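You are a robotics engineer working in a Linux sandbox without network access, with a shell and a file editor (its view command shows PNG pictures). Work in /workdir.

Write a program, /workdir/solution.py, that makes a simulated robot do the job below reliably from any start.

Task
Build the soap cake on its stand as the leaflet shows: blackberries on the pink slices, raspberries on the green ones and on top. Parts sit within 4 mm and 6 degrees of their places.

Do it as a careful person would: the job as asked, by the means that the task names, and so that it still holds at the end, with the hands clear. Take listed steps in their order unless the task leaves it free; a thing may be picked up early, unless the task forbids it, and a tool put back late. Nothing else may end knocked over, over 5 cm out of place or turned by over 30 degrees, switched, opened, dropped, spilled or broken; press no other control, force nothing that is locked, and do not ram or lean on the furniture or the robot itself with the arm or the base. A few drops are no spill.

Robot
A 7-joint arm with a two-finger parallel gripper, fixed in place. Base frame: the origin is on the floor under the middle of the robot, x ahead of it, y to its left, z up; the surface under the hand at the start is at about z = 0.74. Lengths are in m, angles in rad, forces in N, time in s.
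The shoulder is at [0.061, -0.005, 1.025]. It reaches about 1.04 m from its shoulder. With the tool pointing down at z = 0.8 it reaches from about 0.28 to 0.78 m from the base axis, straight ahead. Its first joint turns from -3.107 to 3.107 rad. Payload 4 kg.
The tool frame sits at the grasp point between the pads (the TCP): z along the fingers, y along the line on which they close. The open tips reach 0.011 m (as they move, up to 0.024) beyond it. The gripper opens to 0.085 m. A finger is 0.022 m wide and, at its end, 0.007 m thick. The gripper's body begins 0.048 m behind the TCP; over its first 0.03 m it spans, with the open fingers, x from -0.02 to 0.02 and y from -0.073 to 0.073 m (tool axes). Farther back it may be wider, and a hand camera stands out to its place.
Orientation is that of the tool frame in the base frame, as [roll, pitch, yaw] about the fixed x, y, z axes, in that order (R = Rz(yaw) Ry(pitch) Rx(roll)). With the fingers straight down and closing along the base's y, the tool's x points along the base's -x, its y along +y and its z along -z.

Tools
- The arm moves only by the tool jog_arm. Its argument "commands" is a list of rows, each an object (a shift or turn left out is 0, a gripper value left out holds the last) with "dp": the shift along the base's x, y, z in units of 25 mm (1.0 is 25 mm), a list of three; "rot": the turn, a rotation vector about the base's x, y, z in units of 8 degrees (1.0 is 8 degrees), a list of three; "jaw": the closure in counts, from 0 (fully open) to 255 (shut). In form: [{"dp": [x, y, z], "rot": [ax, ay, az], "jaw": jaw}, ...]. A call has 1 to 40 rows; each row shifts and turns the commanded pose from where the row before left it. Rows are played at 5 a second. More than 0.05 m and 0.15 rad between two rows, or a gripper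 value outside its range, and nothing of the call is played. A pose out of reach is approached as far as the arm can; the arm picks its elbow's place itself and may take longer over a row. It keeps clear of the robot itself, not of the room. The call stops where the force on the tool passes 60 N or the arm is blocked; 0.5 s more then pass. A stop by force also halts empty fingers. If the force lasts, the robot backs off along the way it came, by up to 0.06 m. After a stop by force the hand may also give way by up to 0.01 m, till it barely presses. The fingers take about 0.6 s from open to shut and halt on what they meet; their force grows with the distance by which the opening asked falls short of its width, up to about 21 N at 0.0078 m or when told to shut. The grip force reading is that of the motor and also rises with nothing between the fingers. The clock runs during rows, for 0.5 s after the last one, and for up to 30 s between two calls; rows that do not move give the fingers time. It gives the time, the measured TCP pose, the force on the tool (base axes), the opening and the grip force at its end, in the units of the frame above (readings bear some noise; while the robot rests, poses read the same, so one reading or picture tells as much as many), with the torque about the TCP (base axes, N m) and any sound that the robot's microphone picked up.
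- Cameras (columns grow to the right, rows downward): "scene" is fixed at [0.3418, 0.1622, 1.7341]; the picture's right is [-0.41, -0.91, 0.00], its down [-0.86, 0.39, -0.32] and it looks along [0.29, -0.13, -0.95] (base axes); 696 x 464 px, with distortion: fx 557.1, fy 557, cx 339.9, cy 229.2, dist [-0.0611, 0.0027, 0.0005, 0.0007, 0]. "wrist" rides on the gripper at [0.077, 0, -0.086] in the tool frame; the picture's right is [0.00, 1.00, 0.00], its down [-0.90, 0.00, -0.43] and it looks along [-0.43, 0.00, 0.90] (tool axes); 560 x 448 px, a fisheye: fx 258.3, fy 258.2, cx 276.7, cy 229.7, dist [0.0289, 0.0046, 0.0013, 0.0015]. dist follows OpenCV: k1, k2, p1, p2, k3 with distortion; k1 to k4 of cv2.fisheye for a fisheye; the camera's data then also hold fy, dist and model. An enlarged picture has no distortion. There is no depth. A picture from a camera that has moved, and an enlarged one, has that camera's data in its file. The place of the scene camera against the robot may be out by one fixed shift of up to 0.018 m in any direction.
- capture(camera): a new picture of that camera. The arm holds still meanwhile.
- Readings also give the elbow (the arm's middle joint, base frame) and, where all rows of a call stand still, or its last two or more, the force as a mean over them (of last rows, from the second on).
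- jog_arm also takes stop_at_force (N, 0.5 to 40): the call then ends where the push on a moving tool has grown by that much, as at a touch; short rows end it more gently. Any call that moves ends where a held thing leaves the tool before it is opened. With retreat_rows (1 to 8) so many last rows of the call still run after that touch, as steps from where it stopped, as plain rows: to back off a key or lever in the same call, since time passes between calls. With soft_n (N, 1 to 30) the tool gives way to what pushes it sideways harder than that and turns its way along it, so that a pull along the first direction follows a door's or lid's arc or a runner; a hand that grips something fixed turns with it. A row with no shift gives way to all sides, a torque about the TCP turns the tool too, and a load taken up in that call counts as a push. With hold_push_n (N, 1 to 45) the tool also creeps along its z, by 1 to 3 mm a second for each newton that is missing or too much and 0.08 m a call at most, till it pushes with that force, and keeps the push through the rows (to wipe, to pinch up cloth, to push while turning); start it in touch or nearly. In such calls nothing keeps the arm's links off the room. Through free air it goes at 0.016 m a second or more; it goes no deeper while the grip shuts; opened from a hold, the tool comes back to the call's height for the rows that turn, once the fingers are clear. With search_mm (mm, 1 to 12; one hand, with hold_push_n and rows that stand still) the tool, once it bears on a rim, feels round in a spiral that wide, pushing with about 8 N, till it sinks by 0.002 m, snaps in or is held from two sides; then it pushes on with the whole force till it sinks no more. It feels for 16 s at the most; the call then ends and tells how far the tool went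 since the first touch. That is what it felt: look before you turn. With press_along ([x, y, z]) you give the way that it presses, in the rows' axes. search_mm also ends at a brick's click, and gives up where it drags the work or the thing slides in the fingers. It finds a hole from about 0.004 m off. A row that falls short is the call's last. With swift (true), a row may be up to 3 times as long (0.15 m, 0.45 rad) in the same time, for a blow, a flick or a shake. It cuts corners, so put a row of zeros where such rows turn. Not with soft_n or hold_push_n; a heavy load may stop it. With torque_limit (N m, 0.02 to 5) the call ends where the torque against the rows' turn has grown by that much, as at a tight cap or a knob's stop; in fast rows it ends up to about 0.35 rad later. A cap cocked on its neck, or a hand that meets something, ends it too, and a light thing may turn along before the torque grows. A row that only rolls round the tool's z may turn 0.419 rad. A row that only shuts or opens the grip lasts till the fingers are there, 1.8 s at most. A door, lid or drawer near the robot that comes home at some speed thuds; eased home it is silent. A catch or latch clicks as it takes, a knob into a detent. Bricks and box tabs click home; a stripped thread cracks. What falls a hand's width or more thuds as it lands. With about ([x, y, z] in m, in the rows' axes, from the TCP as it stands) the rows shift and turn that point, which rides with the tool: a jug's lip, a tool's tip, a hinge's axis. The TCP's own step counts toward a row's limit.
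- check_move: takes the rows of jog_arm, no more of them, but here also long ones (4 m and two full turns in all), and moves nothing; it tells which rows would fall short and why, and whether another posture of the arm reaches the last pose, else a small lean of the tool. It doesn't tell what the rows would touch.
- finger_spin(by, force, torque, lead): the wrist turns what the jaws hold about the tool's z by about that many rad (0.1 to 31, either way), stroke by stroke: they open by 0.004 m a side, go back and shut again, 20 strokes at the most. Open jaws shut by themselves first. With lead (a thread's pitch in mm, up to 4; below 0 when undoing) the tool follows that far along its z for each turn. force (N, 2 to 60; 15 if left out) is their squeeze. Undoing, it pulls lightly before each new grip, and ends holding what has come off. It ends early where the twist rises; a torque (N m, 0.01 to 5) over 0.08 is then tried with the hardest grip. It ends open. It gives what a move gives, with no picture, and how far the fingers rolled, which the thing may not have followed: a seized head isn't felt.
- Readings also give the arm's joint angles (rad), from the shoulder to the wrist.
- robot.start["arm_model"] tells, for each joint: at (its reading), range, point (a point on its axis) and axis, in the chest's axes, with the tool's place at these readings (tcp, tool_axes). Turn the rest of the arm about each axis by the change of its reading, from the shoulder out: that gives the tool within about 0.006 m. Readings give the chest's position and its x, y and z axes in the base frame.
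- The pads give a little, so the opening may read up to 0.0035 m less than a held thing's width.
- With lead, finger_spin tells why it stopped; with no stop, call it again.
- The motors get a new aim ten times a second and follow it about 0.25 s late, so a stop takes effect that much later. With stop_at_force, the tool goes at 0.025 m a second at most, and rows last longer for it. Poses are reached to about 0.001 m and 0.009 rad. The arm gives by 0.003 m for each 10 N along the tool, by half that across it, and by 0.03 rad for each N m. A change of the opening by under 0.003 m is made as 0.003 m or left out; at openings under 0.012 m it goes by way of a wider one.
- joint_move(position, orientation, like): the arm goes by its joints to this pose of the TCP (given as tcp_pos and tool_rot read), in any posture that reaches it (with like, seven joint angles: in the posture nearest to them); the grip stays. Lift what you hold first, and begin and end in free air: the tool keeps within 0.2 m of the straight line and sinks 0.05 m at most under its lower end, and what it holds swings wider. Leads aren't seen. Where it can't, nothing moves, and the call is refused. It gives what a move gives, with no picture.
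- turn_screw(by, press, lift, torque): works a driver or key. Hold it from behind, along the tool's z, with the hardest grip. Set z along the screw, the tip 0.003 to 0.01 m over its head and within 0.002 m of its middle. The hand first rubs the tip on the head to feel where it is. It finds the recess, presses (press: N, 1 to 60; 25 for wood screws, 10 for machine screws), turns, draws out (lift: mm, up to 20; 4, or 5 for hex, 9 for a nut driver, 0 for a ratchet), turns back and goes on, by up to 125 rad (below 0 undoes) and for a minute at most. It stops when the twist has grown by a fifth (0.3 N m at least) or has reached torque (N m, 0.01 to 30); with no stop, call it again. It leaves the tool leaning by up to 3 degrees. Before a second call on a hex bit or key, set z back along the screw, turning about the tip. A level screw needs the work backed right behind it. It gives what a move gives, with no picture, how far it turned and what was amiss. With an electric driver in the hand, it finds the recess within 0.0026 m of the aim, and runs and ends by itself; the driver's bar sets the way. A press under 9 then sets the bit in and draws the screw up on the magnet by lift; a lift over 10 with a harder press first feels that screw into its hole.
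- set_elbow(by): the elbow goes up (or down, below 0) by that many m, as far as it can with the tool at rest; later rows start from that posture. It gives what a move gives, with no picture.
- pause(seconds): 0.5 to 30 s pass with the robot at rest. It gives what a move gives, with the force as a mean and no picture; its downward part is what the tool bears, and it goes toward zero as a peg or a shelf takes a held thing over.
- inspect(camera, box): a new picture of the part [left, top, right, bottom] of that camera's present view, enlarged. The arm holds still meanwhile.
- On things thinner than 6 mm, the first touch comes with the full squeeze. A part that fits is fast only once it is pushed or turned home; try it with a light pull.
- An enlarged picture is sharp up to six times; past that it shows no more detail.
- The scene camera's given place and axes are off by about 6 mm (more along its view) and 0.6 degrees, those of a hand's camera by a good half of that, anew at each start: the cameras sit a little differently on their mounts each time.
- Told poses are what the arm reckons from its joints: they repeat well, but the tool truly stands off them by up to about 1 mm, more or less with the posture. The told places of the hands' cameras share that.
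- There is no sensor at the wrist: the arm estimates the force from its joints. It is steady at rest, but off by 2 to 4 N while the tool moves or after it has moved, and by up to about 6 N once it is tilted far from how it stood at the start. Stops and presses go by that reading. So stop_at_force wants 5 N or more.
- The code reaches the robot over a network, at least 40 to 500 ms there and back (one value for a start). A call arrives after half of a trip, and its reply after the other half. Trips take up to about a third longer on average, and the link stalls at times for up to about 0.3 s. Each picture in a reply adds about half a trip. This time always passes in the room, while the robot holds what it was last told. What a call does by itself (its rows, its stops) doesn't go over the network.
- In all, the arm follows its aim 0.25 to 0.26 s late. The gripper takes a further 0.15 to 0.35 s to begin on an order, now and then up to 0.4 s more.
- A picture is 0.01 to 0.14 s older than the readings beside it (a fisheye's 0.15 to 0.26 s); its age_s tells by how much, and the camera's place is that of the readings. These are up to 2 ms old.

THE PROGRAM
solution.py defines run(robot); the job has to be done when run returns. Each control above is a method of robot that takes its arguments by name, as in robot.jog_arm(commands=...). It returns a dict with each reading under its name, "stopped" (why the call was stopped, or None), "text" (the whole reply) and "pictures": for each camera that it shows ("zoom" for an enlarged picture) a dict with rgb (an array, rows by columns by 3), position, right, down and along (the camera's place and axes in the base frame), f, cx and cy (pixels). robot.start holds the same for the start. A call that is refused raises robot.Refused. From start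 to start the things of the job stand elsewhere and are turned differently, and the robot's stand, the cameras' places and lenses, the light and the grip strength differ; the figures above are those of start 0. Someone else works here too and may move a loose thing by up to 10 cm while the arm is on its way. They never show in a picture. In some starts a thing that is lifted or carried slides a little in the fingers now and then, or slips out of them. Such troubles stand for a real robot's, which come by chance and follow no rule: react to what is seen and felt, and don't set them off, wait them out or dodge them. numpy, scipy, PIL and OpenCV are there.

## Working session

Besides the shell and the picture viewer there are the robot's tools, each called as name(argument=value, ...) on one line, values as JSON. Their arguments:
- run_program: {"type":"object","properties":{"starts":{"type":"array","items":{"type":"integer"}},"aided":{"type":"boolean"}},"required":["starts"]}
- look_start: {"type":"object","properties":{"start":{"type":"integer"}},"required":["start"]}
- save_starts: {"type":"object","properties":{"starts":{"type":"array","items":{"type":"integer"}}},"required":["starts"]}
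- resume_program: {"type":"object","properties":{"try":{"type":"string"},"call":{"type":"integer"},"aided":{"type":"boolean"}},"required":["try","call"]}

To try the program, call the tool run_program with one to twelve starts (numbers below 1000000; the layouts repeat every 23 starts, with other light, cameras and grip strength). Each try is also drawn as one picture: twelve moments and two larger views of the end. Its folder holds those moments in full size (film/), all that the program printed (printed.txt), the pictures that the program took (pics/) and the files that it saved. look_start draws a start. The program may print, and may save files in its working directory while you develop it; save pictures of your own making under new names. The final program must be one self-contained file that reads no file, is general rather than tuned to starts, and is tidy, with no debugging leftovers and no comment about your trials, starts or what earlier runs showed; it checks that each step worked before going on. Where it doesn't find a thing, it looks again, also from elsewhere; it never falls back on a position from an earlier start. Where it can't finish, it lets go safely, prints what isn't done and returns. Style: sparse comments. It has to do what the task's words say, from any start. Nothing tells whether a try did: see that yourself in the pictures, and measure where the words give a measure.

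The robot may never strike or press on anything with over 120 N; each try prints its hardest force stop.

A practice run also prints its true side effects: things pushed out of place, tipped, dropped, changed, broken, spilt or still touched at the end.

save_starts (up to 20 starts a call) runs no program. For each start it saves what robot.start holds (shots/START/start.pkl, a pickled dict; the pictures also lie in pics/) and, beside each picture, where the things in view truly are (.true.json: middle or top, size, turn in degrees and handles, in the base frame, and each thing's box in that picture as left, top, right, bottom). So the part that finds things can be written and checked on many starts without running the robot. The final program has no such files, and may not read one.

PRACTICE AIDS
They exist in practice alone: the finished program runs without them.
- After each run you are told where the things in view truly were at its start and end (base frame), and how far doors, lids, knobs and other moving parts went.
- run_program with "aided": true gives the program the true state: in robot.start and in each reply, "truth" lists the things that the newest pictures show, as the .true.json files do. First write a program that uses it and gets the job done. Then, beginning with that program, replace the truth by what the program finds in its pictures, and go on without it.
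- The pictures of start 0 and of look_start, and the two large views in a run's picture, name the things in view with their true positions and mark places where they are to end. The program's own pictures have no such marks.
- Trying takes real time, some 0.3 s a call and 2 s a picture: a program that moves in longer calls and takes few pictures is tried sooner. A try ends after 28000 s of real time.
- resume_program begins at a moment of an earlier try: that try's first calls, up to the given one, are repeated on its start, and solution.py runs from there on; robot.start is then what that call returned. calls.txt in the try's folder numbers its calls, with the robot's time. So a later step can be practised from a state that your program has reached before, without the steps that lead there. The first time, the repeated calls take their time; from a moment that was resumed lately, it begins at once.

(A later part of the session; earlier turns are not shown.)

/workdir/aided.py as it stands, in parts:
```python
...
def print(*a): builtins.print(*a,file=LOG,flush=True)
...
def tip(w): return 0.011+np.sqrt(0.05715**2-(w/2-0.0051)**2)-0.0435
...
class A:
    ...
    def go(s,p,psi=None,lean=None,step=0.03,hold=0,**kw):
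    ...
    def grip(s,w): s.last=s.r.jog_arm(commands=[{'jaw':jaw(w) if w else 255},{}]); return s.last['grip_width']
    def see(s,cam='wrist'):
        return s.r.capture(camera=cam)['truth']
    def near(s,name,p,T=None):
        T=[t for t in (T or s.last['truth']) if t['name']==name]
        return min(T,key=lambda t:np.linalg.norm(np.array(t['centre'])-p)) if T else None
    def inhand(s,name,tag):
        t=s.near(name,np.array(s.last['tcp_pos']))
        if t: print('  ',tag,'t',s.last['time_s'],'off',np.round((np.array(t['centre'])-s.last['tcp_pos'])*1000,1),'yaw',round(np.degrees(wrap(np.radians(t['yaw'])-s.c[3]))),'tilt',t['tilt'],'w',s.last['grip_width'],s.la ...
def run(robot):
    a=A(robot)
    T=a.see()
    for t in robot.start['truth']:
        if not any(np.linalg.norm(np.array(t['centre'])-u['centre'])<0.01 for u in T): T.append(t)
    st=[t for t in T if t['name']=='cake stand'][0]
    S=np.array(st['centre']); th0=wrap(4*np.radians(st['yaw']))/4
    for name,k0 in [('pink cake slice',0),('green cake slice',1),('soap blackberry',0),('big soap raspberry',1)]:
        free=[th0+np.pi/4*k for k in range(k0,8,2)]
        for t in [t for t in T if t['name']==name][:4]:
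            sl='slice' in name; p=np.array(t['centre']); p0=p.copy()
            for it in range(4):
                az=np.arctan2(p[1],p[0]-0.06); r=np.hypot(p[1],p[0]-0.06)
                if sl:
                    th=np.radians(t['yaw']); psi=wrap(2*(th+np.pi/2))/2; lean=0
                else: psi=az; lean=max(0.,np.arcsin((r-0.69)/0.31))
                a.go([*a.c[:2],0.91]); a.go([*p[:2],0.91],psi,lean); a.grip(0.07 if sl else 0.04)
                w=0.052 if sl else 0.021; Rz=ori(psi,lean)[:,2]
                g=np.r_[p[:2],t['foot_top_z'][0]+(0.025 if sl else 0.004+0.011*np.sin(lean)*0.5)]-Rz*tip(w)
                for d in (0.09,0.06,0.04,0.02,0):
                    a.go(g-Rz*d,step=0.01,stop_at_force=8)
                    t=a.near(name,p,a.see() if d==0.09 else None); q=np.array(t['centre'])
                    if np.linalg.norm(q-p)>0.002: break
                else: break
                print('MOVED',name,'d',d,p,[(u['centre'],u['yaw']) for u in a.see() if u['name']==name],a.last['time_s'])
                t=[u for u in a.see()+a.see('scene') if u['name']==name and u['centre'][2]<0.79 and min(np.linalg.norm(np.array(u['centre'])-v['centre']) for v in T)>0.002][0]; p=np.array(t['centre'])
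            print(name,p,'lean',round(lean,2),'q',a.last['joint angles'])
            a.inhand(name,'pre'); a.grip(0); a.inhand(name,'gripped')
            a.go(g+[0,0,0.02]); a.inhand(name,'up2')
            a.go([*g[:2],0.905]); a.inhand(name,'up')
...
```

```bash
cd /workdir; cat > ana.py <<'EOF'
import sys,re,glob,numpy as np
for f in sys.argv[1:]:
    print('=====',f); prev=None
    for l in open(f):
        if re.match('MOVED|LOST|STAND',l): print(l[:420].rstrip()); continue
        if 'STOP' in l: print('   STOP',name, l[7:90] if 'changed by as much' not in l else 'force'); continue
        if not l.startswith(' '): name=l[:45].split('lean')[0]; prev=None; continue
        m=re.match(r'\s+(\w+) t ([\d.]+) off \[(.*?)\] yaw (\S+) tilt (\S+) w (\S+)',l)
        if not m: continue
        tag=m[1]; o=np.array(m[3].split(),float); cur=(np.hypot(*o[:2]),o[2],float(m[4]),float(m[5]),float(m[6]))
        if tag in('up2','up','mid','over') and prev and (abs(cur[0]-prev[0])>2 or abs(cur[1]-prev[1])>2 or abs(cur[3]-prev[3])>2 or abs(cur[2]-prev[2])>2) and prev[4]>0.01: print('   ',name,tag,m[2],np.round(prev,3),'->',np.round(cur,3),l[l.rindex('['):].strip())
        if tag=='gripped' and cur[3]>2: print('    griptilt',name,cur[3],cur[4])
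        if tag=='away' and cur[3]>1: print('    endtilt',name,cur[3])
        prev=cur
EOF
python3 ana.py runs/0{07,08,09,10,11,12,13,14}_*/log.txt
```

```text
===== runs/007_start1/log.txt
   STOP green cake slice [0.631 0.314 0.771]  force
MOVED green cake slice d 0.04 [0.534 0.216 0.771] [([0.521, 0.081, 0.813], 134.0), ([0.6, 0.08, 0.813], 44.0), ([0.519, 0.001, 0.813], -136.0), ([0.522, 0.3, 0.771], -88.0)] 246.4
   STOP soap blackberry [0.724 0.34  0.754]  force
    soap blackberry [0.724 0.29  0.754]  up2 327.2 [ 3.036e+00 -2.020e+01 -1.130e+02  0.000e+00  1.900e-02] -> [ 3.606e+00 -2.520e+01 -1.130e+02  0.000e+00  1.600e-02] []
    big soap raspberry [0.724 0.24  0.754]  mid 420.5 [ 1.80e+00 -1.78e+01 -1.12e+02  1.00e+00  2.00e-02] -> [ 1.432e+00 -1.890e+01 -1.130e+02  4.000e+00  1.900e-02] []
    griptilt big soap raspberry [0.724 0.19  0.754]  3.0 0.0195
    griptilt big soap raspberry [ 0.603 -0.288  0.754] lea 3.0 0.0195
===== runs/007_start2/log.txt
    pink cake slice [ 0.475 -0.286  0.771]  up2 62.0 [ 8.25e-01 -1.76e+01 -9.00e+01  0.00e+00  5.20e-02] -> [ 3.16e-01 -2.15e+01 -9.00e+01  4.00e+00  5.20e-02] []
    green cake slice [ 0.57  -0.187  0.771]  mid 204.2 [ 1.304e+00 -1.450e+01  9.000e+01  0.000e+00  5.200e-02] -> [ 6.017e+00 -1.900e+01  9.000e+01  0.000e+00  5.200e-02] []
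   STOP green cake slice [ 0.57  -0.187  0.771]  force
   STOP soap blackberry [0.694 0.299 0.754]  force
    griptilt soap blackberry [ 0.662 -0.159  0.754]  3.0 0.0196
    griptilt soap blackberry [ 0.663 -0.209  0.754]  3.0 0.0196
===== runs/007_start3/log.txt
MOVED green cake slice d 0.06 [0.585 0.411 0.771] [([0.493, 0.412, 0.771], 96.0), ([0.618, -0.049, 0.771], 88.0), ([0.522, -0.045, 0.771], 88.0), ([0.48, 0.323, 0.771], -95.0)] 176.2
   STOP green cake slice [ 0.618 -0.049  0.771]  force
    green cake slice [0.48  0.323 0.771]  up2 315.6 [ 1.612e+00 -1.780e+01 -9.000e+01  0.000e+00  5.200e-02] -> [ 1.712e+00 -4.430e+01 -8.900e+01  0.000e+00  3.800e-02] []
   STOP green cake slice [0.48  0.323 0.771]  stopped in row 3: the held thing left the tool; the commanded pose is now the measu
    green cake slice [0.48  0.323 0.771]  up 317.1 [ 1.712e+00 -4.430e+01 -8.900e+01  0.000e+00  3.800e-02] -> [  0.1 -90.9 -87.    0.    0. ] []
LOST [([0.634, 0.17, 0.813], 45.0, 0), ([0.555, 0.17, 0.813], 135.0, 0), ([0.634, 0.09, 0.813], -44.0, 0), ([0.479, 0.324, 0.771], -92.0, 0), ([0.634, 0.17, 0.813], 45.0, 0), ([0.555, 0.17, 0.813], 135.0, 0), ([0.634, 0.09, 0.813], -44.0, 0), ([0.479, 0.324, 0.771], -92.0, 0)]
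   STOP soap blackberry [0.68  0.429 0.754]  stopped in row 1: the held thing left the tool; the commanded pose is now the measu
    soap blackberry [0.68  0.429 0.754]  up2 345.7 [ 6.08e+00 -2.44e+01 -1.13e+02  0.00e+00  1.60e-02] -> [   9.13  -39.7  -112.      0.      0.  ] []
LOST [([0.684, 0.431, 0.754], -77.0, 0), ([0.676, 0.379, 0.754], -95.0, 0), ([0.712, -0.027, 0.754], -92.0, 0), ([0.71, -0.077, 0.754], -92.0, 0), ([0.684, 0.431, 0.754], -77.0, 0), ([0.676, 0.379, 0.754], -95.0, 0), ([0.712, -0.027, 0.754], -92.0, 0), ([0.71, -0.077, 0.754], -92.0, 0)]
   STOP soap blackberry [0.676 0.379 0.754]  stopped in row 1: the held thing left the tool; the commanded pose is now the measu
    soap blackberry [0.676 0.379 0.754]  up2 375.1 [ 3.829e+00 -2.230e+01 -1.130e+02  0.000e+00  1.700e-02] -> [   4.58  -38.7  -113.      0.      0.  ] []
LOST [([0.684, 0.431, 0.754], -77.0, 0), ([0.677, 0.381, 0.754], -81.0, 0), ([0.712, -0.027, 0.754], -92.0, 0), ([0.71, -0.077, 0.754], -92.0, 0), ([0.684, 0.431, 0.754], -77.0, 0), ([0.677, 0.381, 0.754], -81.0, 0), ([0.712, -0.027, 0.754], -92.0, 0), ([0.71, -0.077, 0.754], -92.0, 0)]
    soap blackberry [ 0.712 -0.027  0.754]  mid 407.7 [ 1.00e-01 -1.78e+01 -9.00e+01  1.00e+00  2.10e-02] -> [ 8.49e-01 -1.92e+01 -9.00e+01  8.00e+00  2.00e-02] []
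    soap blackberry [ 0.712 -0.027  0.754]  over 409.5 [ 8.49e-01 -1.92e+01 -9.00e+01  8.00e+00  2.00e-02] -> [ 1.208e+00 -1.950e+01 -9.000e+01  1.100e+01  2.000e-02] []
   STOP soap blackberry [ 0.71  -0.077  0.754]  stopped in row 1: the held thing left the tool; the commanded pose is now the measu
    soap blackberry [ 0.71  -0.077  0.754]  up2 440.4 [ 3.61e-01 -2.70e+01 -6.70e+01  0.00e+00  1.50e-02] -> [  3.015 -39.7   -67.      0.      0.   ] []
LOST [([0.684, 0.431, 0.754], -77.0, 0), ([0.677, 0.381, 0.754], -81.0, 0), ([0.537, 0.129, 0.844], -90.0, 0), ([0.713, -0.077, 0.754], -74.0, 0), ([0.684, 0.431, 0.754], -77.0, 0), ([0.677, 0.381, 0.754], -81.0, 0), ([0.537, 0.129, 0.844], -90.0, 0), ([0.713, -0.077, 0.754], -74.0, 0)]
    griptilt big soap raspberry [0.671 0.329 0.754]  5.0 0.0196
   STOP big soap raspberry [0.671 0.329 0.754]  force
    griptilt big soap raspberry [0.667 0.28  0.754]  5.0 0.0196
    griptilt big soap raspberry [ 0.708 -0.127  0.754] lea 5.0 0.0191
===== runs/007_start4/log.txt
   STOP pink cake slice [0.51  0.302 0.771]  force
    endtilt pink cake slice [0.51  0.302 0.771]  5.0
   STOP green cake slice [ 0.488 -0.164  0.771]  force
   STOP soap blackberry [0.696 0.346 0.754]  stopped in row 4: the held thing left the tool; the commanded pose is now the measu
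    soap blackberry [0.696 0.346 0.754]  up 298.8 [ 2.524e+00 -1.940e+01 -1.130e+02  1.000e+00  1.900e-02] -> [   9.441 -151.3   -107.       0.       0.   ] []
LOST [([0.685, 0.34, 0.754], -79.0, 0), ([0.701, 0.296, 0.754], -84.0, 0), ([0.679, -0.172, 0.754], -100.0, 0), ([0.671, -0.221, 0.754], -100.0, 0), ([0.685, 0.34, 0.754], -79.0, 0), ([0.701, 0.296, 0.754], -84.0, 0), ([0.679, -0.172, 0.754], -100.0, 0), ([0.671, -0.221, 0.754], -100.0, 0)]
   STOP soap blackberry [ 0.679 -0.172  0.754]  stopped in row 2: the held thing left the tool; the commanded pose is now the measu
    soap blackberry [ 0.679 -0.172  0.754]  mid 356.5 [ 1.077e+00 -1.820e+01 -8.400e+01  0.000e+00  2.100e-02] -> [  41.13 -152.    -58.      0.      0.  ] ['heard: thud']
LOST [([0.685, 0.34, 0.754], -79.0, 0), ([0.56, 0.085, 0.844], -112.0, 0), ([0.689, -0.173, 0.754], -71.0, 0), ([0.671, -0.221, 0.754], -100.0, 0), ([0.685, 0.34, 0.754], -79.0, 0), ([0.56, 0.085, 0.844], -112.0, 0), ([0.689, -0.173, 0.754], -71.0, 0), ([0.671, -0.221, 0.754], -100.0, 0)]
    griptilt big soap raspberry [0.706 0.247 0.754]  8.0 0.0197
    griptilt big soap raspberry [0.711 0.197 0.754]  11.0 0.0197
===== runs/007_start5/log.txt
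MOVED pink cake slice d 0.04 [ 0.619 -0.183  0.771] [([0.572, 0.2, 0.813], 92.0), ([0.575, 0.088, 0.813], -88.0), ([0.535, -0.199, 0.771], -97.0), ([0.56, 0.319, 0.771], -91.0)] 81.9
    pink cake slice [0.56  0.319 0.771]  mid 133.0 [ 1.00e+00 -1.58e+01 -9.00e+01  0.00e+00  5.20e-02] -> [ 1.077e+00 -1.840e+01 -9.000e+01  3.000e+00  5.200e-02] []
   STOP pink cake slice [0.56  0.319 0.771]  force
   STOP green cake slice [ 0.623 -0.085  0.771]  force
   STOP soap blackberry [0.654 0.391 0.754]  force
    griptilt soap blackberry [ 0.717 -0.063  0.754]  3.0 0.0208
    soap blackberry [ 0.717 -0.063  0.754]  up2 346.0 [ 9.43e-01 -1.75e+01 -8.70e+01  3.00e+00  2.10e-02] -> [ 1.887e+00 -2.080e+01 -8.700e+01  6.000e+00  2.100e-02] []
   STOP soap blackberry [ 0.717 -0.063  0.754]  stopped in row 1: the held thing left the tool; the commanded pose is now the measu
    soap blackberry [ 0.717 -0.063  0.754]  up 346.9 [ 1.887e+00 -2.080e+01 -8.700e+01  6.000e+00  2.100e-02] -> [  0.707 -45.6   -84.      0.      0.   ] []
LOST [([0.63, 0.145, 0.844], -125.0, 0), ([0.57, 0.202, 0.844], -111.0, 0), ([0.717, -0.062, 0.754], -89.0, 0), ([0.715, -0.113, 0.754], -92.0, 0), ([0.63, 0.145, 0.844], -125.0, 0), ([0.57, 0.202, 0.844], -111.0, 0), ([0.717, -0.062, 0.754], -89.0, 0), ([0.715, -0.113, 0.754], -92.0, 0)]
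    griptilt big soap raspberry [0.653 0.341 0.754]  5.0 0.0192
    big soap raspberry [0.653 0.341 0.754]  up2 397.3 [ 8.00e-01 -1.86e+01 -1.11e+02  5.00e+00  1.90e-02] -> [ 1.265e+00 -3.600e+01 -1.120e+02  1.200e+01  1.700e-02] []
   STOP big soap raspberry [0.653 0.341 0.754]  stopped in row 1: the held thing left the tool; the commanded pose is now the measu
    big soap raspberry [0.653 0.341 0.754]  up 398.2 [ 1.265e+00 -3.600e+01 -1.120e+02  1.200e+01  1.700e-02] -> [   3.912  -45.5   -112.       0.       0.   ] []
LOST [([0.651, 0.337, 0.754], -82.0, 0), ([0.653, 0.291, 0.754], -91.0, 0), ([0.713, -0.163, 0.754], -92.0, 0), ([0.651, 0.337, 0.754], -82.0, 0), ([0.653, 0.291, 0.754], -91.0, 0), ([0.713, -0.163, 0.754], -92.0, 0)]
    big soap raspberry [0.653 0.291 0.754]  up 419.1 [ 5.10e-01 -1.79e+01 -1.15e+02  1.00e+00  2.00e-02] -> [ 8.00e-01 -1.67e+01 -1.14e+02  6.00e+00  2.00e-02] []
    big soap raspberry [ 0.713 -0.163  0.754] lea up 448.4 [ 9.49e-01 -1.71e+01 -7.80e+01  0.00e+00  2.00e-02] -> [ 1.41e-01 -1.71e+01 -5.10e+01  0.00e+00  2.10e-02] []
===== runs/007_start6/log.txt
    pink cake slice [ 0.506 -0.257  0.771]  over 71.0 [ 0.00e+00 -1.78e+01 -9.00e+01  0.00e+00  5.20e-02] -> [ 4.31e+00 -2.18e+01 -9.00e+01  1.00e+00  5.20e-02] []
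   STOP green cake slice [0.631 0.314 0.771]  force
   STOP green cake slice [ 0.608 -0.165  0.771]  stopped in row 4: the held thing left the tool; the commanded pose is now the measu
    green cake slice [ 0.608 -0.165  0.771]  over 222.5 [ 7.62e-01 -1.77e+01  9.00e+01  0.00e+00  5.20e-02] -> [ 78.519 -92.3     1.      0.      0.   ] []
LOST [([0.645, 0.07, 0.813], 45.0, 0), ([0.49, -0.079, 0.765], 172.0, 108), ([0.511, -0.16, 0.771], 87.0, 0), ([0.534, 0.216, 0.771], -90.0, 0), ([0.645, 0.07, 0.813], 45.0, 0), ([0.49, -0.079, 0.765], 172.0, 108), ([0.511, -0.16, 0.771], 87.0, 0), ([0.534, 0.216, 0.771], -90.0, 0)]
   STOP soap blackberry [0.724 0.34  0.754]  force
   STOP soap blackberry [0.724 0.29  0.754]  stopped in row 4: the held thing left the tool; the commanded pose is now the measu
    soap blackberry [0.724 0.29  0.754]  up 361.1 [ 4.071e+00 -1.840e+01 -1.140e+02  1.000e+00  1.900e-02] -> [   1.7 -122.7 -111.     0.     0. ] []
LOST [([0.664, 0.03, 0.844], -109.0, 0), ([0.719, 0.29, 0.754], -88.0, 0), ([0.702, -0.143, 0.754], -93.0, 0), ([0.699, -0.193, 0.754], -93.0, 0), ([0.664, 0.03, 0.844], -109.0, 0), ([0.719, 0.29, 0.754], -88.0, 0), ([0.702, -0.143, 0.754], -93.0, 0), ([0.699, -0.193, 0.754], -93.0, 0)]
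MOVED big soap raspberry d 0.06 [0.724 0.19  0.754] [([0.646, 0.071, 0.844], -113.0), ([0.73, 0.257, 0.754], -100.0), ([0.697, -0.243, 0.754], -93.0)] 483.6
    griptilt big soap raspberry [0.73  0.257 0.754]  6.0 0.0196
    big soap raspberry [0.73  0.257 0.754]  up2 504.3 [ 4.346e+00 -1.630e+01 -1.120e+02  6.000e+00  2.000e-02] -> [ 4.478e+00 -1.850e+01 -1.130e+02  1.000e+01  1.900e-02] []
   STOP big soap raspberry [0.73  0.257 0.754]  stopped in row 1: the held thing left the tool; the commanded pose is now the measu
    big soap raspberry [0.73  0.257 0.754]  up 505.4 [ 4.478e+00 -1.850e+01 -1.130e+02  1.000e+01  1.900e-02] -> [   2.864  -46.1   -111.       0.       0.   ] []
LOST [([0.646, 0.071, 0.844], -113.0, 0), ([0.729, 0.252, 0.754], -90.0, 0), ([0.697, -0.243, 0.754], -93.0, 0), ([0.646, 0.071, 0.844], -113.0, 0), ([0.729, 0.252, 0.754], -90.0, 0), ([0.697, -0.243, 0.754], -93.0, 0)]
    griptilt big soap raspberry [ 0.697 -0.243  0.754] lea 3.0 0.0192
===== runs/007_start7/log.txt
   STOP pink cake slice [ 0.445 -0.328  0.771]  force
   STOP green cake slice [ 0.494 -0.199  0.771]  force
    griptilt soap blackberry [0.724 0.34  0.754]  4.0 0.0195
   STOP soap blackberry [0.724 0.34  0.754]  force
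===== runs/007_start8/log.txt
MOVED pink cake slice d 0.06 [ 0.556 -0.339  0.771] [([0.634, 0.044, 0.813], 84.0), ([0.622, -0.067, 0.813], -96.0), ([0.475, -0.316, 0.771], -113.0), ([0.649, 0.17, 0.771], -91.0)] 76.7
   STOP pink cake slice [0.649 0.17  0.771]  force
    green cake slice [ 0.573 -0.243  0.771]  mid 187.0 [ 8.49e-01 -1.74e+01  9.00e+01  0.00e+00  5.20e-02] -> [ 6.934e+00 -2.110e+01  8.900e+01  0.000e+00  5.200e-02] []
   STOP green cake slice [ 0.573 -0.243  0.771]  force
   STOP green cake slice [ 0.477 -0.226  0.771]  force
   STOP soap blackberry [0.744 0.292 0.754]  stopped in row 1: the held thing left the tool; the commanded pose is now the measu
    soap blackberry [0.744 0.292 0.754]  up2 272.0 [ 5.646e+00 -2.120e+01 -1.130e+02  0.000e+00  1.800e-02] -> [   6.426  -39.7   -112.       0.       0.   ] []
LOST [([0.744, 0.293, 0.754], -89.0, 0), ([0.743, 0.242, 0.754], -91.0, 0), ([0.669, -0.233, 0.754], -100.0, 0), ([0.66, -0.282, 0.754], -100.0, 0), ([0.744, 0.293, 0.754], -89.0, 0), ([0.743, 0.242, 0.754], -91.0, 0), ([0.669, -0.233, 0.754], -100.0, 0), ([0.66, -0.282, 0.754], -100.0, 0)]
    griptilt soap blackberry [0.743 0.242 0.754]  4.0 0.0191
    griptilt soap blackberry [ 0.669 -0.233  0.754]  7.0 0.0191
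    griptilt soap blackberry [ 0.66  -0.282  0.754]  4.0 0.0191
    griptilt big soap raspberry [0.742 0.192 0.754]  6.0 0.0191
   STOP big soap raspberry [0.741 0.142 0.754]  stopped in row 1: the held thing left the tool; the commanded pose is now the measu
    big soap raspberry [0.741 0.142 0.754]  up2 405.6 [ 1.552e+00 -2.030e+01 -1.130e+02  0.000e+00  1.800e-02] -> [   0.5  -39.2 -113.     0.     0. ] []
LOST [([0.672, 0.023, 0.844], -113.0, 0), ([0.741, 0.14, 0.754], -101.0, 0), ([0.652, -0.331, 0.754], -100.0, 0), ([0.672, 0.023, 0.844], -113.0, 0), ([0.741, 0.14, 0.754], -101.0, 0), ([0.652, -0.331, 0.754], -100.0, 0)]
    griptilt big soap raspberry [ 0.652 -0.331  0.754] lea 4.0 0.0196
===== runs/008_*/log.txtTraceback (most recent call last):
  File "/workdir/ana.py", line 4, in <module>
    for l in open(f):
             ~~~~^^^
FileNotFoundError: [Errno 2] No such file or directory: 'runs/008_*/log.txt'
```

```bash
cd /workdir; grep -A3 -E "^soap blackberry|^big soap" runs/007_start3/log.txt | cut -c1-120 | head -24; grep -A3 -E "^big soap raspberry .0.741" runs/007_start8/log.txt | cut -c1-120; grep elbow runs/007_start*/log.txt | cut -c1-220 | head -3
python3 - <<'EOF'
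s=open('aided.py').read()
s=s[:s.index('def run(robot)')]+'''
def run(robot):
    a=A(robot); a.see()
    # fingertip reach on bare mat
    a.go([0.42,0.0,0.85],0,0)
    for w in (0.085,0.052,0.03,0.0197,0.012):
        a.grip(w); a.go([0.42,0,0.74+tip(w)+0.004]); out=[]
        for d in (0.002,0.001,0,-0.001,-0.002,-0.003,-0.004):
            a.go([0.42,0,0.74+tip(w)+d],hold=3); out.append((round(1000*(a.last['tcp_pos'][2]-0.74-tip(w)),1),a.last['force'][2]))
        print('w',w,a.last['grip_width'],round(tip(w),4),out); a.go([0.42,0,0.80])
    a.go([0.42,0,0.9])
    name='soap blackberry'
    for p,psi in [([0.568,-0.137,0.754],np.radians(-66+90-22.5)),([0.588,-0.183,0.754],np.radians(-66+90))]:
        p=np.array(p); a.go([*p[:2],0.88],psi); a.grip(0.034)
        for h in (0.015,0.012,0.009,0.007,0.005,0.003,0.001):
            a.see(); p=np.array(a.near(name,p)['centre']) if h<0.015 else p
            g=np.r_[p[:2],0.744+h+tip(0.02)]
            a.go(g+[0,0,0.01],step=0.01); a.go(g,step=0.003); print('h',h,round(1000*(a.last['tcp_pos'][2]-0.744-tip(0.02)),1)); a.inhand(name,'pre'); a.grip(0); a.inhand(name,'gripped')
            if h<0.008: a.go(g+[0,0,0.004],step=0.002,hold=20); a.inhand(name,'up'); a.go(g,step=0.002)
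            a.grip(0.034)
        a.go([*p[:2],0.88])
'''
open('solution.py','w').write(s)
EOF
```

```text
soap blackberry [0.68  0.429 0.754] lean 0.21 q [0.574, 1.192, -0.087, 0.728, 0.091, 1.018, -0.033]
   pre t 342.4 off [  3.6   2.7 -18.3] yaw -130 tilt 0 w 0.04 0.0 [-2.6, -0.6, -0.4] []
   gripped t 344.4 off [  4.9   3.6 -24.4] yaw -113 tilt 0 w 0.0165 38.5 [-2.9, -2.5, 3.0] []
  STOP stopped in row 1: the held thing left the tool; the commanded pose is now the measured one [0.676, 0.4266, 0.7937
--
soap blackberry [0.676 0.379 0.754] lean 0.11 q [0.525, 1.196, -0.077, 0.698, 0.073, 1.148, -0.024]
   pre t 371.7 off [  2.5   1.2 -19. ] yaw -127 tilt 0 w 0.04 0.0 [-2.5, -3.1, 0.4] []
   gripped t 373.5 off [  2.9   2.5 -22.3] yaw -113 tilt 0 w 0.0172 38.5 [-1.2, -2.3, 3.6] []
  STOP stopped in row 1: the held thing left the tool; the commanded pose is now the measured one [0.6733, 0.3783, 0.792
--
soap blackberry [ 0.712 -0.027  0.754] lean 0.0 q [-0.033, 1.079, 0.035, 0.958, -0.04, 1.101, 0.028]
   pre t 400.6 off [ -0.1   0.1 -18.3] yaw -90 tilt 0 w 0.04 0.1 [-2.1, -1.1, 1.2] []
   gripped t 402.5 off [ -0.1   0.2 -18.2] yaw -90 tilt 1 w 0.0211 38.2 [-2.0, -1.1, 0.9] []
   up2 t 404.0 off [  0.7  -0.2 -18.2] yaw -90 tilt 1 w 0.0211 38.4 [-0.5, -2.3, 1.5] []
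--
soap blackberry [ 0.71  -0.077  0.754] lean 0.0 q [-0.101, 1.086, 0.052, 0.942, -0.052, 1.115, 0.037]
   pre t 437.1 off [  0.3   0.9 -18.1] yaw -85 tilt 0 w 0.04 0.0 [-1.7, -0.3, 1.5] []
   gripped t 439.1 off [  0.3   0.2 -27. ] yaw -67 tilt 0 w 0.0152 38.7 [-3.4, -2.0, 10.6] []
  STOP stopped in row 1: the held thing left the tool; the commanded pose is now the measured one [0.71, -0.0773, 0.7937
--
big soap raspberry [0.671 0.329 0.754] lean 0.01 q [0.471, 1.199, -0.066, 0.688, 0.061, 1.246, -0.023]
   pre t 466.3 off [  0.2   0.3 -18. ] yaw -123 tilt 0 w 0.04 0.0 [-1.9, 0.5, 0.3] []
   gripped t 468.2 off [  1.3   1.2 -17.2] yaw -113 tilt 5 w 0.0196 39.2 [-2.2, 0.2, 0.6] []
   up2 t 469.4 off [  2.1   1.3 -16.8] yaw -113 tilt 5 w 0.0196 39.3 [-1.9, -0.3, -0.3] []
big soap raspberry [0.741 0.142 0.754] lean 0.02 q [0.197, 1.196, -0.014, 0.689, 0.012, 1.241, -0.002]
   pre t 403.1 off [ -0.3   1.8 -19.2] yaw -103 tilt 0 w 0.04 0.1 [1.4, -0.7, 3.9] []
   gripped t 404.6 off [ -1.5  -0.4 -20.3] yaw -113 tilt 0 w 0.0184 36.2 [0.5, -1.3, 4.8] []
  STOP stopped in row 1: the held thing left the tool; the commanded pose is now the measured one [0.7414, 0.1403, 0.793
runs/007_start3/log.txt:  STOP stopped in row 3: the held thing left the tool; the commanded pose is now the measured one [0.479, 0.3239, 0.8619] [0.48  0.323 0.905] [-1.5, -3.0, 0.8] , 0.972, -0.73] | elbow: [0.2741, 0.
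runs/007_start3/log.txt:  STOP stopped in row 1: the held thing left the tool; the commanded pose is now the measured one [0.676, 0.4266, 0.7937] [0.6759 0.4261 0.793 ] [-2.6, -0.8, -0.8] , 1.052, -0.031] | elbow: [0.387
runs/007_start3/log.txt:  STOP stopped in row 1: the held thing left the tool; the commanded pose is now the measured one [0.6733, 0.3783, 0.7927] [0.6738 0.3776 0.7928] [-1.7, 0.0, 0.6] 1.175, -0.024] | elbow: [0.3972, 
```

run_program(starts=[7], aided=true)

```text
start 7: the program ran to its end; ended at 256 s after 146 calls; force stops 0; side effects: none; picture: runs/008_start7/film.png
truly, at the start (base frame, m): cake stand middle [0.547, 0.036, 0.766], turned -95.0 degrees; pink cake slice middle [0.534, 0.314, 0.771], turned 90.0 degrees; soap blackberry middle [0.724, 0.34, 0.754], turned -90.0 degrees; green cake slice middle [0.631, 0.314, 0.771], turned 90.0 degrees; big soap raspberry middle [0.724, 0.24, 0.754], turned -90.0 degrees; pink cake slice middle [0.445, -0.328, 0.771], turned -66.0 degrees; soap blackberry middle [0.724, 0.29, 0.754], turned -90.0 degrees; green cake slice middle [0.494, -0.199, 0.771], turned 114.0 degrees; big soap raspberry middle [0.724, 0.19, 0.754], turned -90.0 degrees; pink cake slice middle [0.534, -0.288, 0.771], turned -66.0 degrees; soap blackberry middle [0.568, -0.137, 0.754], turned -66.0 degrees; green cake slice middle [0.405, -0.239, 0.771], turned 114.0 degrees; big soap raspberry middle [0.609, -0.228, 0.754], turned -66.0 degrees; pink cake slice middle [0.631, 0.216, 0.771], turned -90.0 degrees; soap blackberry middle [0.588, -0.183, 0.754], turned -66.0 degrees; green cake slice middle [0.534, 0.216, 0.771], turned -90.0 degrees
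truly, at the end (base frame, m): cake stand middle [0.547, 0.036, 0.766], turned -95.0 degrees; pink cake slice middle [0.534, 0.314, 0.771], turned 90.0 degrees; soap blackberry middle [0.724, 0.34, 0.754], turned -90.0 degrees; green cake slice middle [0.631, 0.314, 0.771], turned 90.0 degrees; big soap raspberry middle [0.724, 0.24, 0.754], turned -90.0 degrees; pink cake slice middle [0.445, -0.328, 0.771], turned -66.0 degrees; soap blackberry middle [0.724, 0.29, 0.754], turned -90.0 degrees; green cake slice middle [0.494, -0.199, 0.771], turned 114.0 degrees; big soap raspberry middle [0.724, 0.19, 0.754], turned -90.0 degrees; pink cake slice middle [0.533, -0.288, 0.771], turned -66.0 degrees; soap blackberry middle [0.569, -0.137, 0.754], turned -67.0 degrees; green cake slice middle [0.405, -0.239, 0.771], turned 114.0 degrees; big soap raspberry middle [0.609, -0.229, 0.754], turned -66.0 degrees; pink cake slice middle [0.631, 0.216, 0.771], turned -90.0 degrees; soap blackberry middle [0.592, -0.182, 0.754], turned -43.0 degrees; green cake slice middle [0.534, 0.216, 0.771], turned -90.0 degrees
```

```bash
cd /workdir; cut -c1-150 runs/008_start7/log.txt
```

```text
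w 0.085 0.0855 0.0107 [(np.float64(2.6), 1.0), (np.float64(1.9), 1.5), (np.float64(0.8), 0.5), (np.float64(0.1), 0.9), (np.float64(-0.0), 5.0), (np.fl
w 0.052 0.0528 0.0207 [(np.float64(2.1), 0.6), (np.float64(1.3), 0.7), (np.float64(0.3), 1.3), (np.float64(-0.2), 2.6), (np.float64(-0.5), 6.5), (np.f
w 0.03 0.0304 0.0238 [(np.float64(2.4), -0.1), (np.float64(1.4), -0.7), (np.float64(0.4), -0.2), (np.float64(-0.3), 1.2), (np.float64(-0.4), 2.8), (np
w 0.0197 0.0191 0.0245 [(np.float64(2.6), 0.0), (np.float64(1.0), 0.9), (np.float64(0.4), 0.4), (np.float64(-0.6), 1.9), (np.float64(-0.6), 3.8), (np.
w 0.012 0.0125 0.0246 [(np.float64(2.3), 1.8), (np.float64(1.3), 0.6), (np.float64(0.1), 0.6), (np.float64(-0.3), 2.1), (np.float64(-0.4), 5.0), (np.f
h 0.015 15.0
   pre t 100.8 off [  0.3  -0.1 -29.4] yaw -68 tilt 0 w 0.0343 0.1 [1.5, 1.5, 3.5] []
   gripped t 102.6 off [ -0.5   0.7 -34.2] yaw -68 tilt 0 w 0.0 27.5 [0.0, 2.0, 6.4] []
h 0.012 11.5
   pre t 108.1 off [  0.6   0.3 -25.9] yaw -68 tilt 0 w 0.034 0.1 [-0.1, -0.3, -0.3] []
   gripped t 110.0 off [  0.5   0.3 -26.4] yaw -68 tilt 1 w 0.0155 37.8 [-0.1, -0.4, 0.0] []
h 0.009 9.2
   pre t 115.2 off [  0.6   0.5 -23.6] yaw -68 tilt 0 w 0.0343 0.0 [1.4, 0.1, 1.8] []
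   gripped t 116.9 off [  0.9   0.4 -23.4] yaw -68 tilt 0 w 0.0172 38.5 [0.7, 0.6, 2.2] []
h 0.007 7.0
   pre t 121.8 off [  0.6   0.4 -21.4] yaw -68 tilt 0 w 0.0337 0.0 [-0.6, -0.2, 1.8] []
   gripped t 123.6 off [  0.8   0.3 -21.2] yaw -68 tilt 0 w 0.0182 37.4 [0.3, 0.2, 1.2] []
   up t 129.0 off [  1.    0.3 -21.1] yaw -68 tilt 0 w 0.0182 37.9 [0.2, -0.2, -1.3] []
h 0.005 5.6
   pre t 135.3 off [  0.5  -0.3 -20. ] yaw -68 tilt 0 w 0.0337 0.0 [1.0, -1.0, 0.1] []
   gripped t 137.0 off [  0.2  -0.1 -18.1] yaw -68 tilt 0 w 0.0191 38.6 [0.3, -0.7, 0.0] []
   up t 142.4 off [  0.5  -0.1 -18.9] yaw -68 tilt 0 w 0.0191 38.1 [0.6, 2.4, -1.1] []
h 0.003 2.9
   pre t 148.9 off [  0.5   0.3 -17.3] yaw -68 tilt 0 w 0.034 0.1 [0.2, 1.8, 2.4] []
   gripped t 150.6 off [  0.5   0.3 -17.2] yaw -68 tilt 0 w 0.0195 38.1 [0.2, 1.7, 2.4] []
   up t 156.0 off [  0.9   0.4 -16.9] yaw -68 tilt 0 w 0.0195 37.9 [0.6, 3.1, -1.3] []
h 0.001 0.9
   pre t 162.5 off [  0.4   0.3 -15.3] yaw -68 tilt 0 w 0.034 0.1 [-0.7, 1.0, 1.2] []
   gripped t 164.2 off [  0.3   0.3 -15.7] yaw -68 tilt 0 w 0.0195 37.9 [-0.8, 1.1, 1.6] []
   up t 169.7 off [  0.7   0.5 -15.3] yaw -68 tilt 0 w 0.0195 37.6 [0.6, 2.0, -0.4] []
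h 0.015 15.3
   pre t 182.6 off [  0.2  -0.1 -29.7] yaw -90 tilt 0 w 0.034 0.2 [0.3, -0.1, 1.6] []
   gripped t 184.2 off [ -0.4   0.8 -34.2] yaw -89 tilt 0 w 0.0 27.6 [1.2, 2.1, 6.1] []
h 0.012 12.5
   pre t 190.0 off [  0.5   0.6 -26.9] yaw -89 tilt 0 w 0.034 0.0 [0.8, -0.2, 1.0] []
   gripped t 191.7 off [  0.4   0.8 -27.2] yaw -89 tilt 0 w 0.0165 37.7 [1.7, -0.4, 1.5] []
h 0.009 8.5
   pre t 196.5 off [  0.9   0.5 -22.9] yaw -89 tilt 0 w 0.034 0.3 [0.9, -1.3, 2.6] []
   gripped t 198.2 off [  0.7   0.6 -23.8] yaw -89 tilt 0 w 0.0182 38.0 [0.9, -1.4, 3.3] []
h 0.007 7.0
   pre t 202.9 off [  0.9   0.4 -21.4] yaw -89 tilt 0 w 0.0343 0.1 [2.4, 0.7, 0.7] []
   gripped t 204.6 off [  0.6   0.4 -21.8] yaw -89 tilt 0 w 0.0191 37.7 [2.4, 0.5, 1.1] []
   up t 210.0 off [ -0.7   1.6 -34. ] yaw -67 tilt 0 w 0.0 28.1 [1.4, 1.1, 11.4] []
h 0.005 4.9
   pre t 216.8 off [  0.6   0.1 -19.3] yaw -67 tilt 0 w 0.034 0.0 [0.5, -0.5, 2.4] []
   gripped t 218.7 off [  0.6   0.1 -19.5] yaw -67 tilt 1 w 0.0188 37.8 [0.5, -0.5, 2.5] []
   up t 224.2 off [ -0.3   0.2 -18.9] yaw -67 tilt 1 w 0.0188 37.9 [-0.4, -1.3, -0.9] []
h 0.003 3.5
   pre t 230.4 off [  0.4   0.2 -17.9] yaw -67 tilt 0 w 0.0337 0.1 [0.6, 0.6, 1.3] []
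   gripped t 232.2 off [  0.4   0.2 -17.9] yaw -67 tilt 1 w 0.0195 37.6 [0.6, 0.6, 1.3] []
   up t 237.7 off [  0.4   0.4 -17.9] yaw -67 tilt 1 w 0.0195 38.3 [0.9, 1.3, -1.5] []
h 0.001 1.0
   pre t 243.9 off [  0.3   0.6 -15.4] yaw -67 tilt 0 w 0.034 0.0 [0.1, 0.0, 0.7] []
   gripped t 245.6 off [  0.4   0.5 -15.3] yaw -67 tilt 0 w 0.0191 37.9 [0.2, 0.0, 0.7] []
   up t 251.0 off [  0.6   0.3 -15.1] yaw -67 tilt 0 w 0.0191 38.0 [0.6, -0.3, 0.9] []
```

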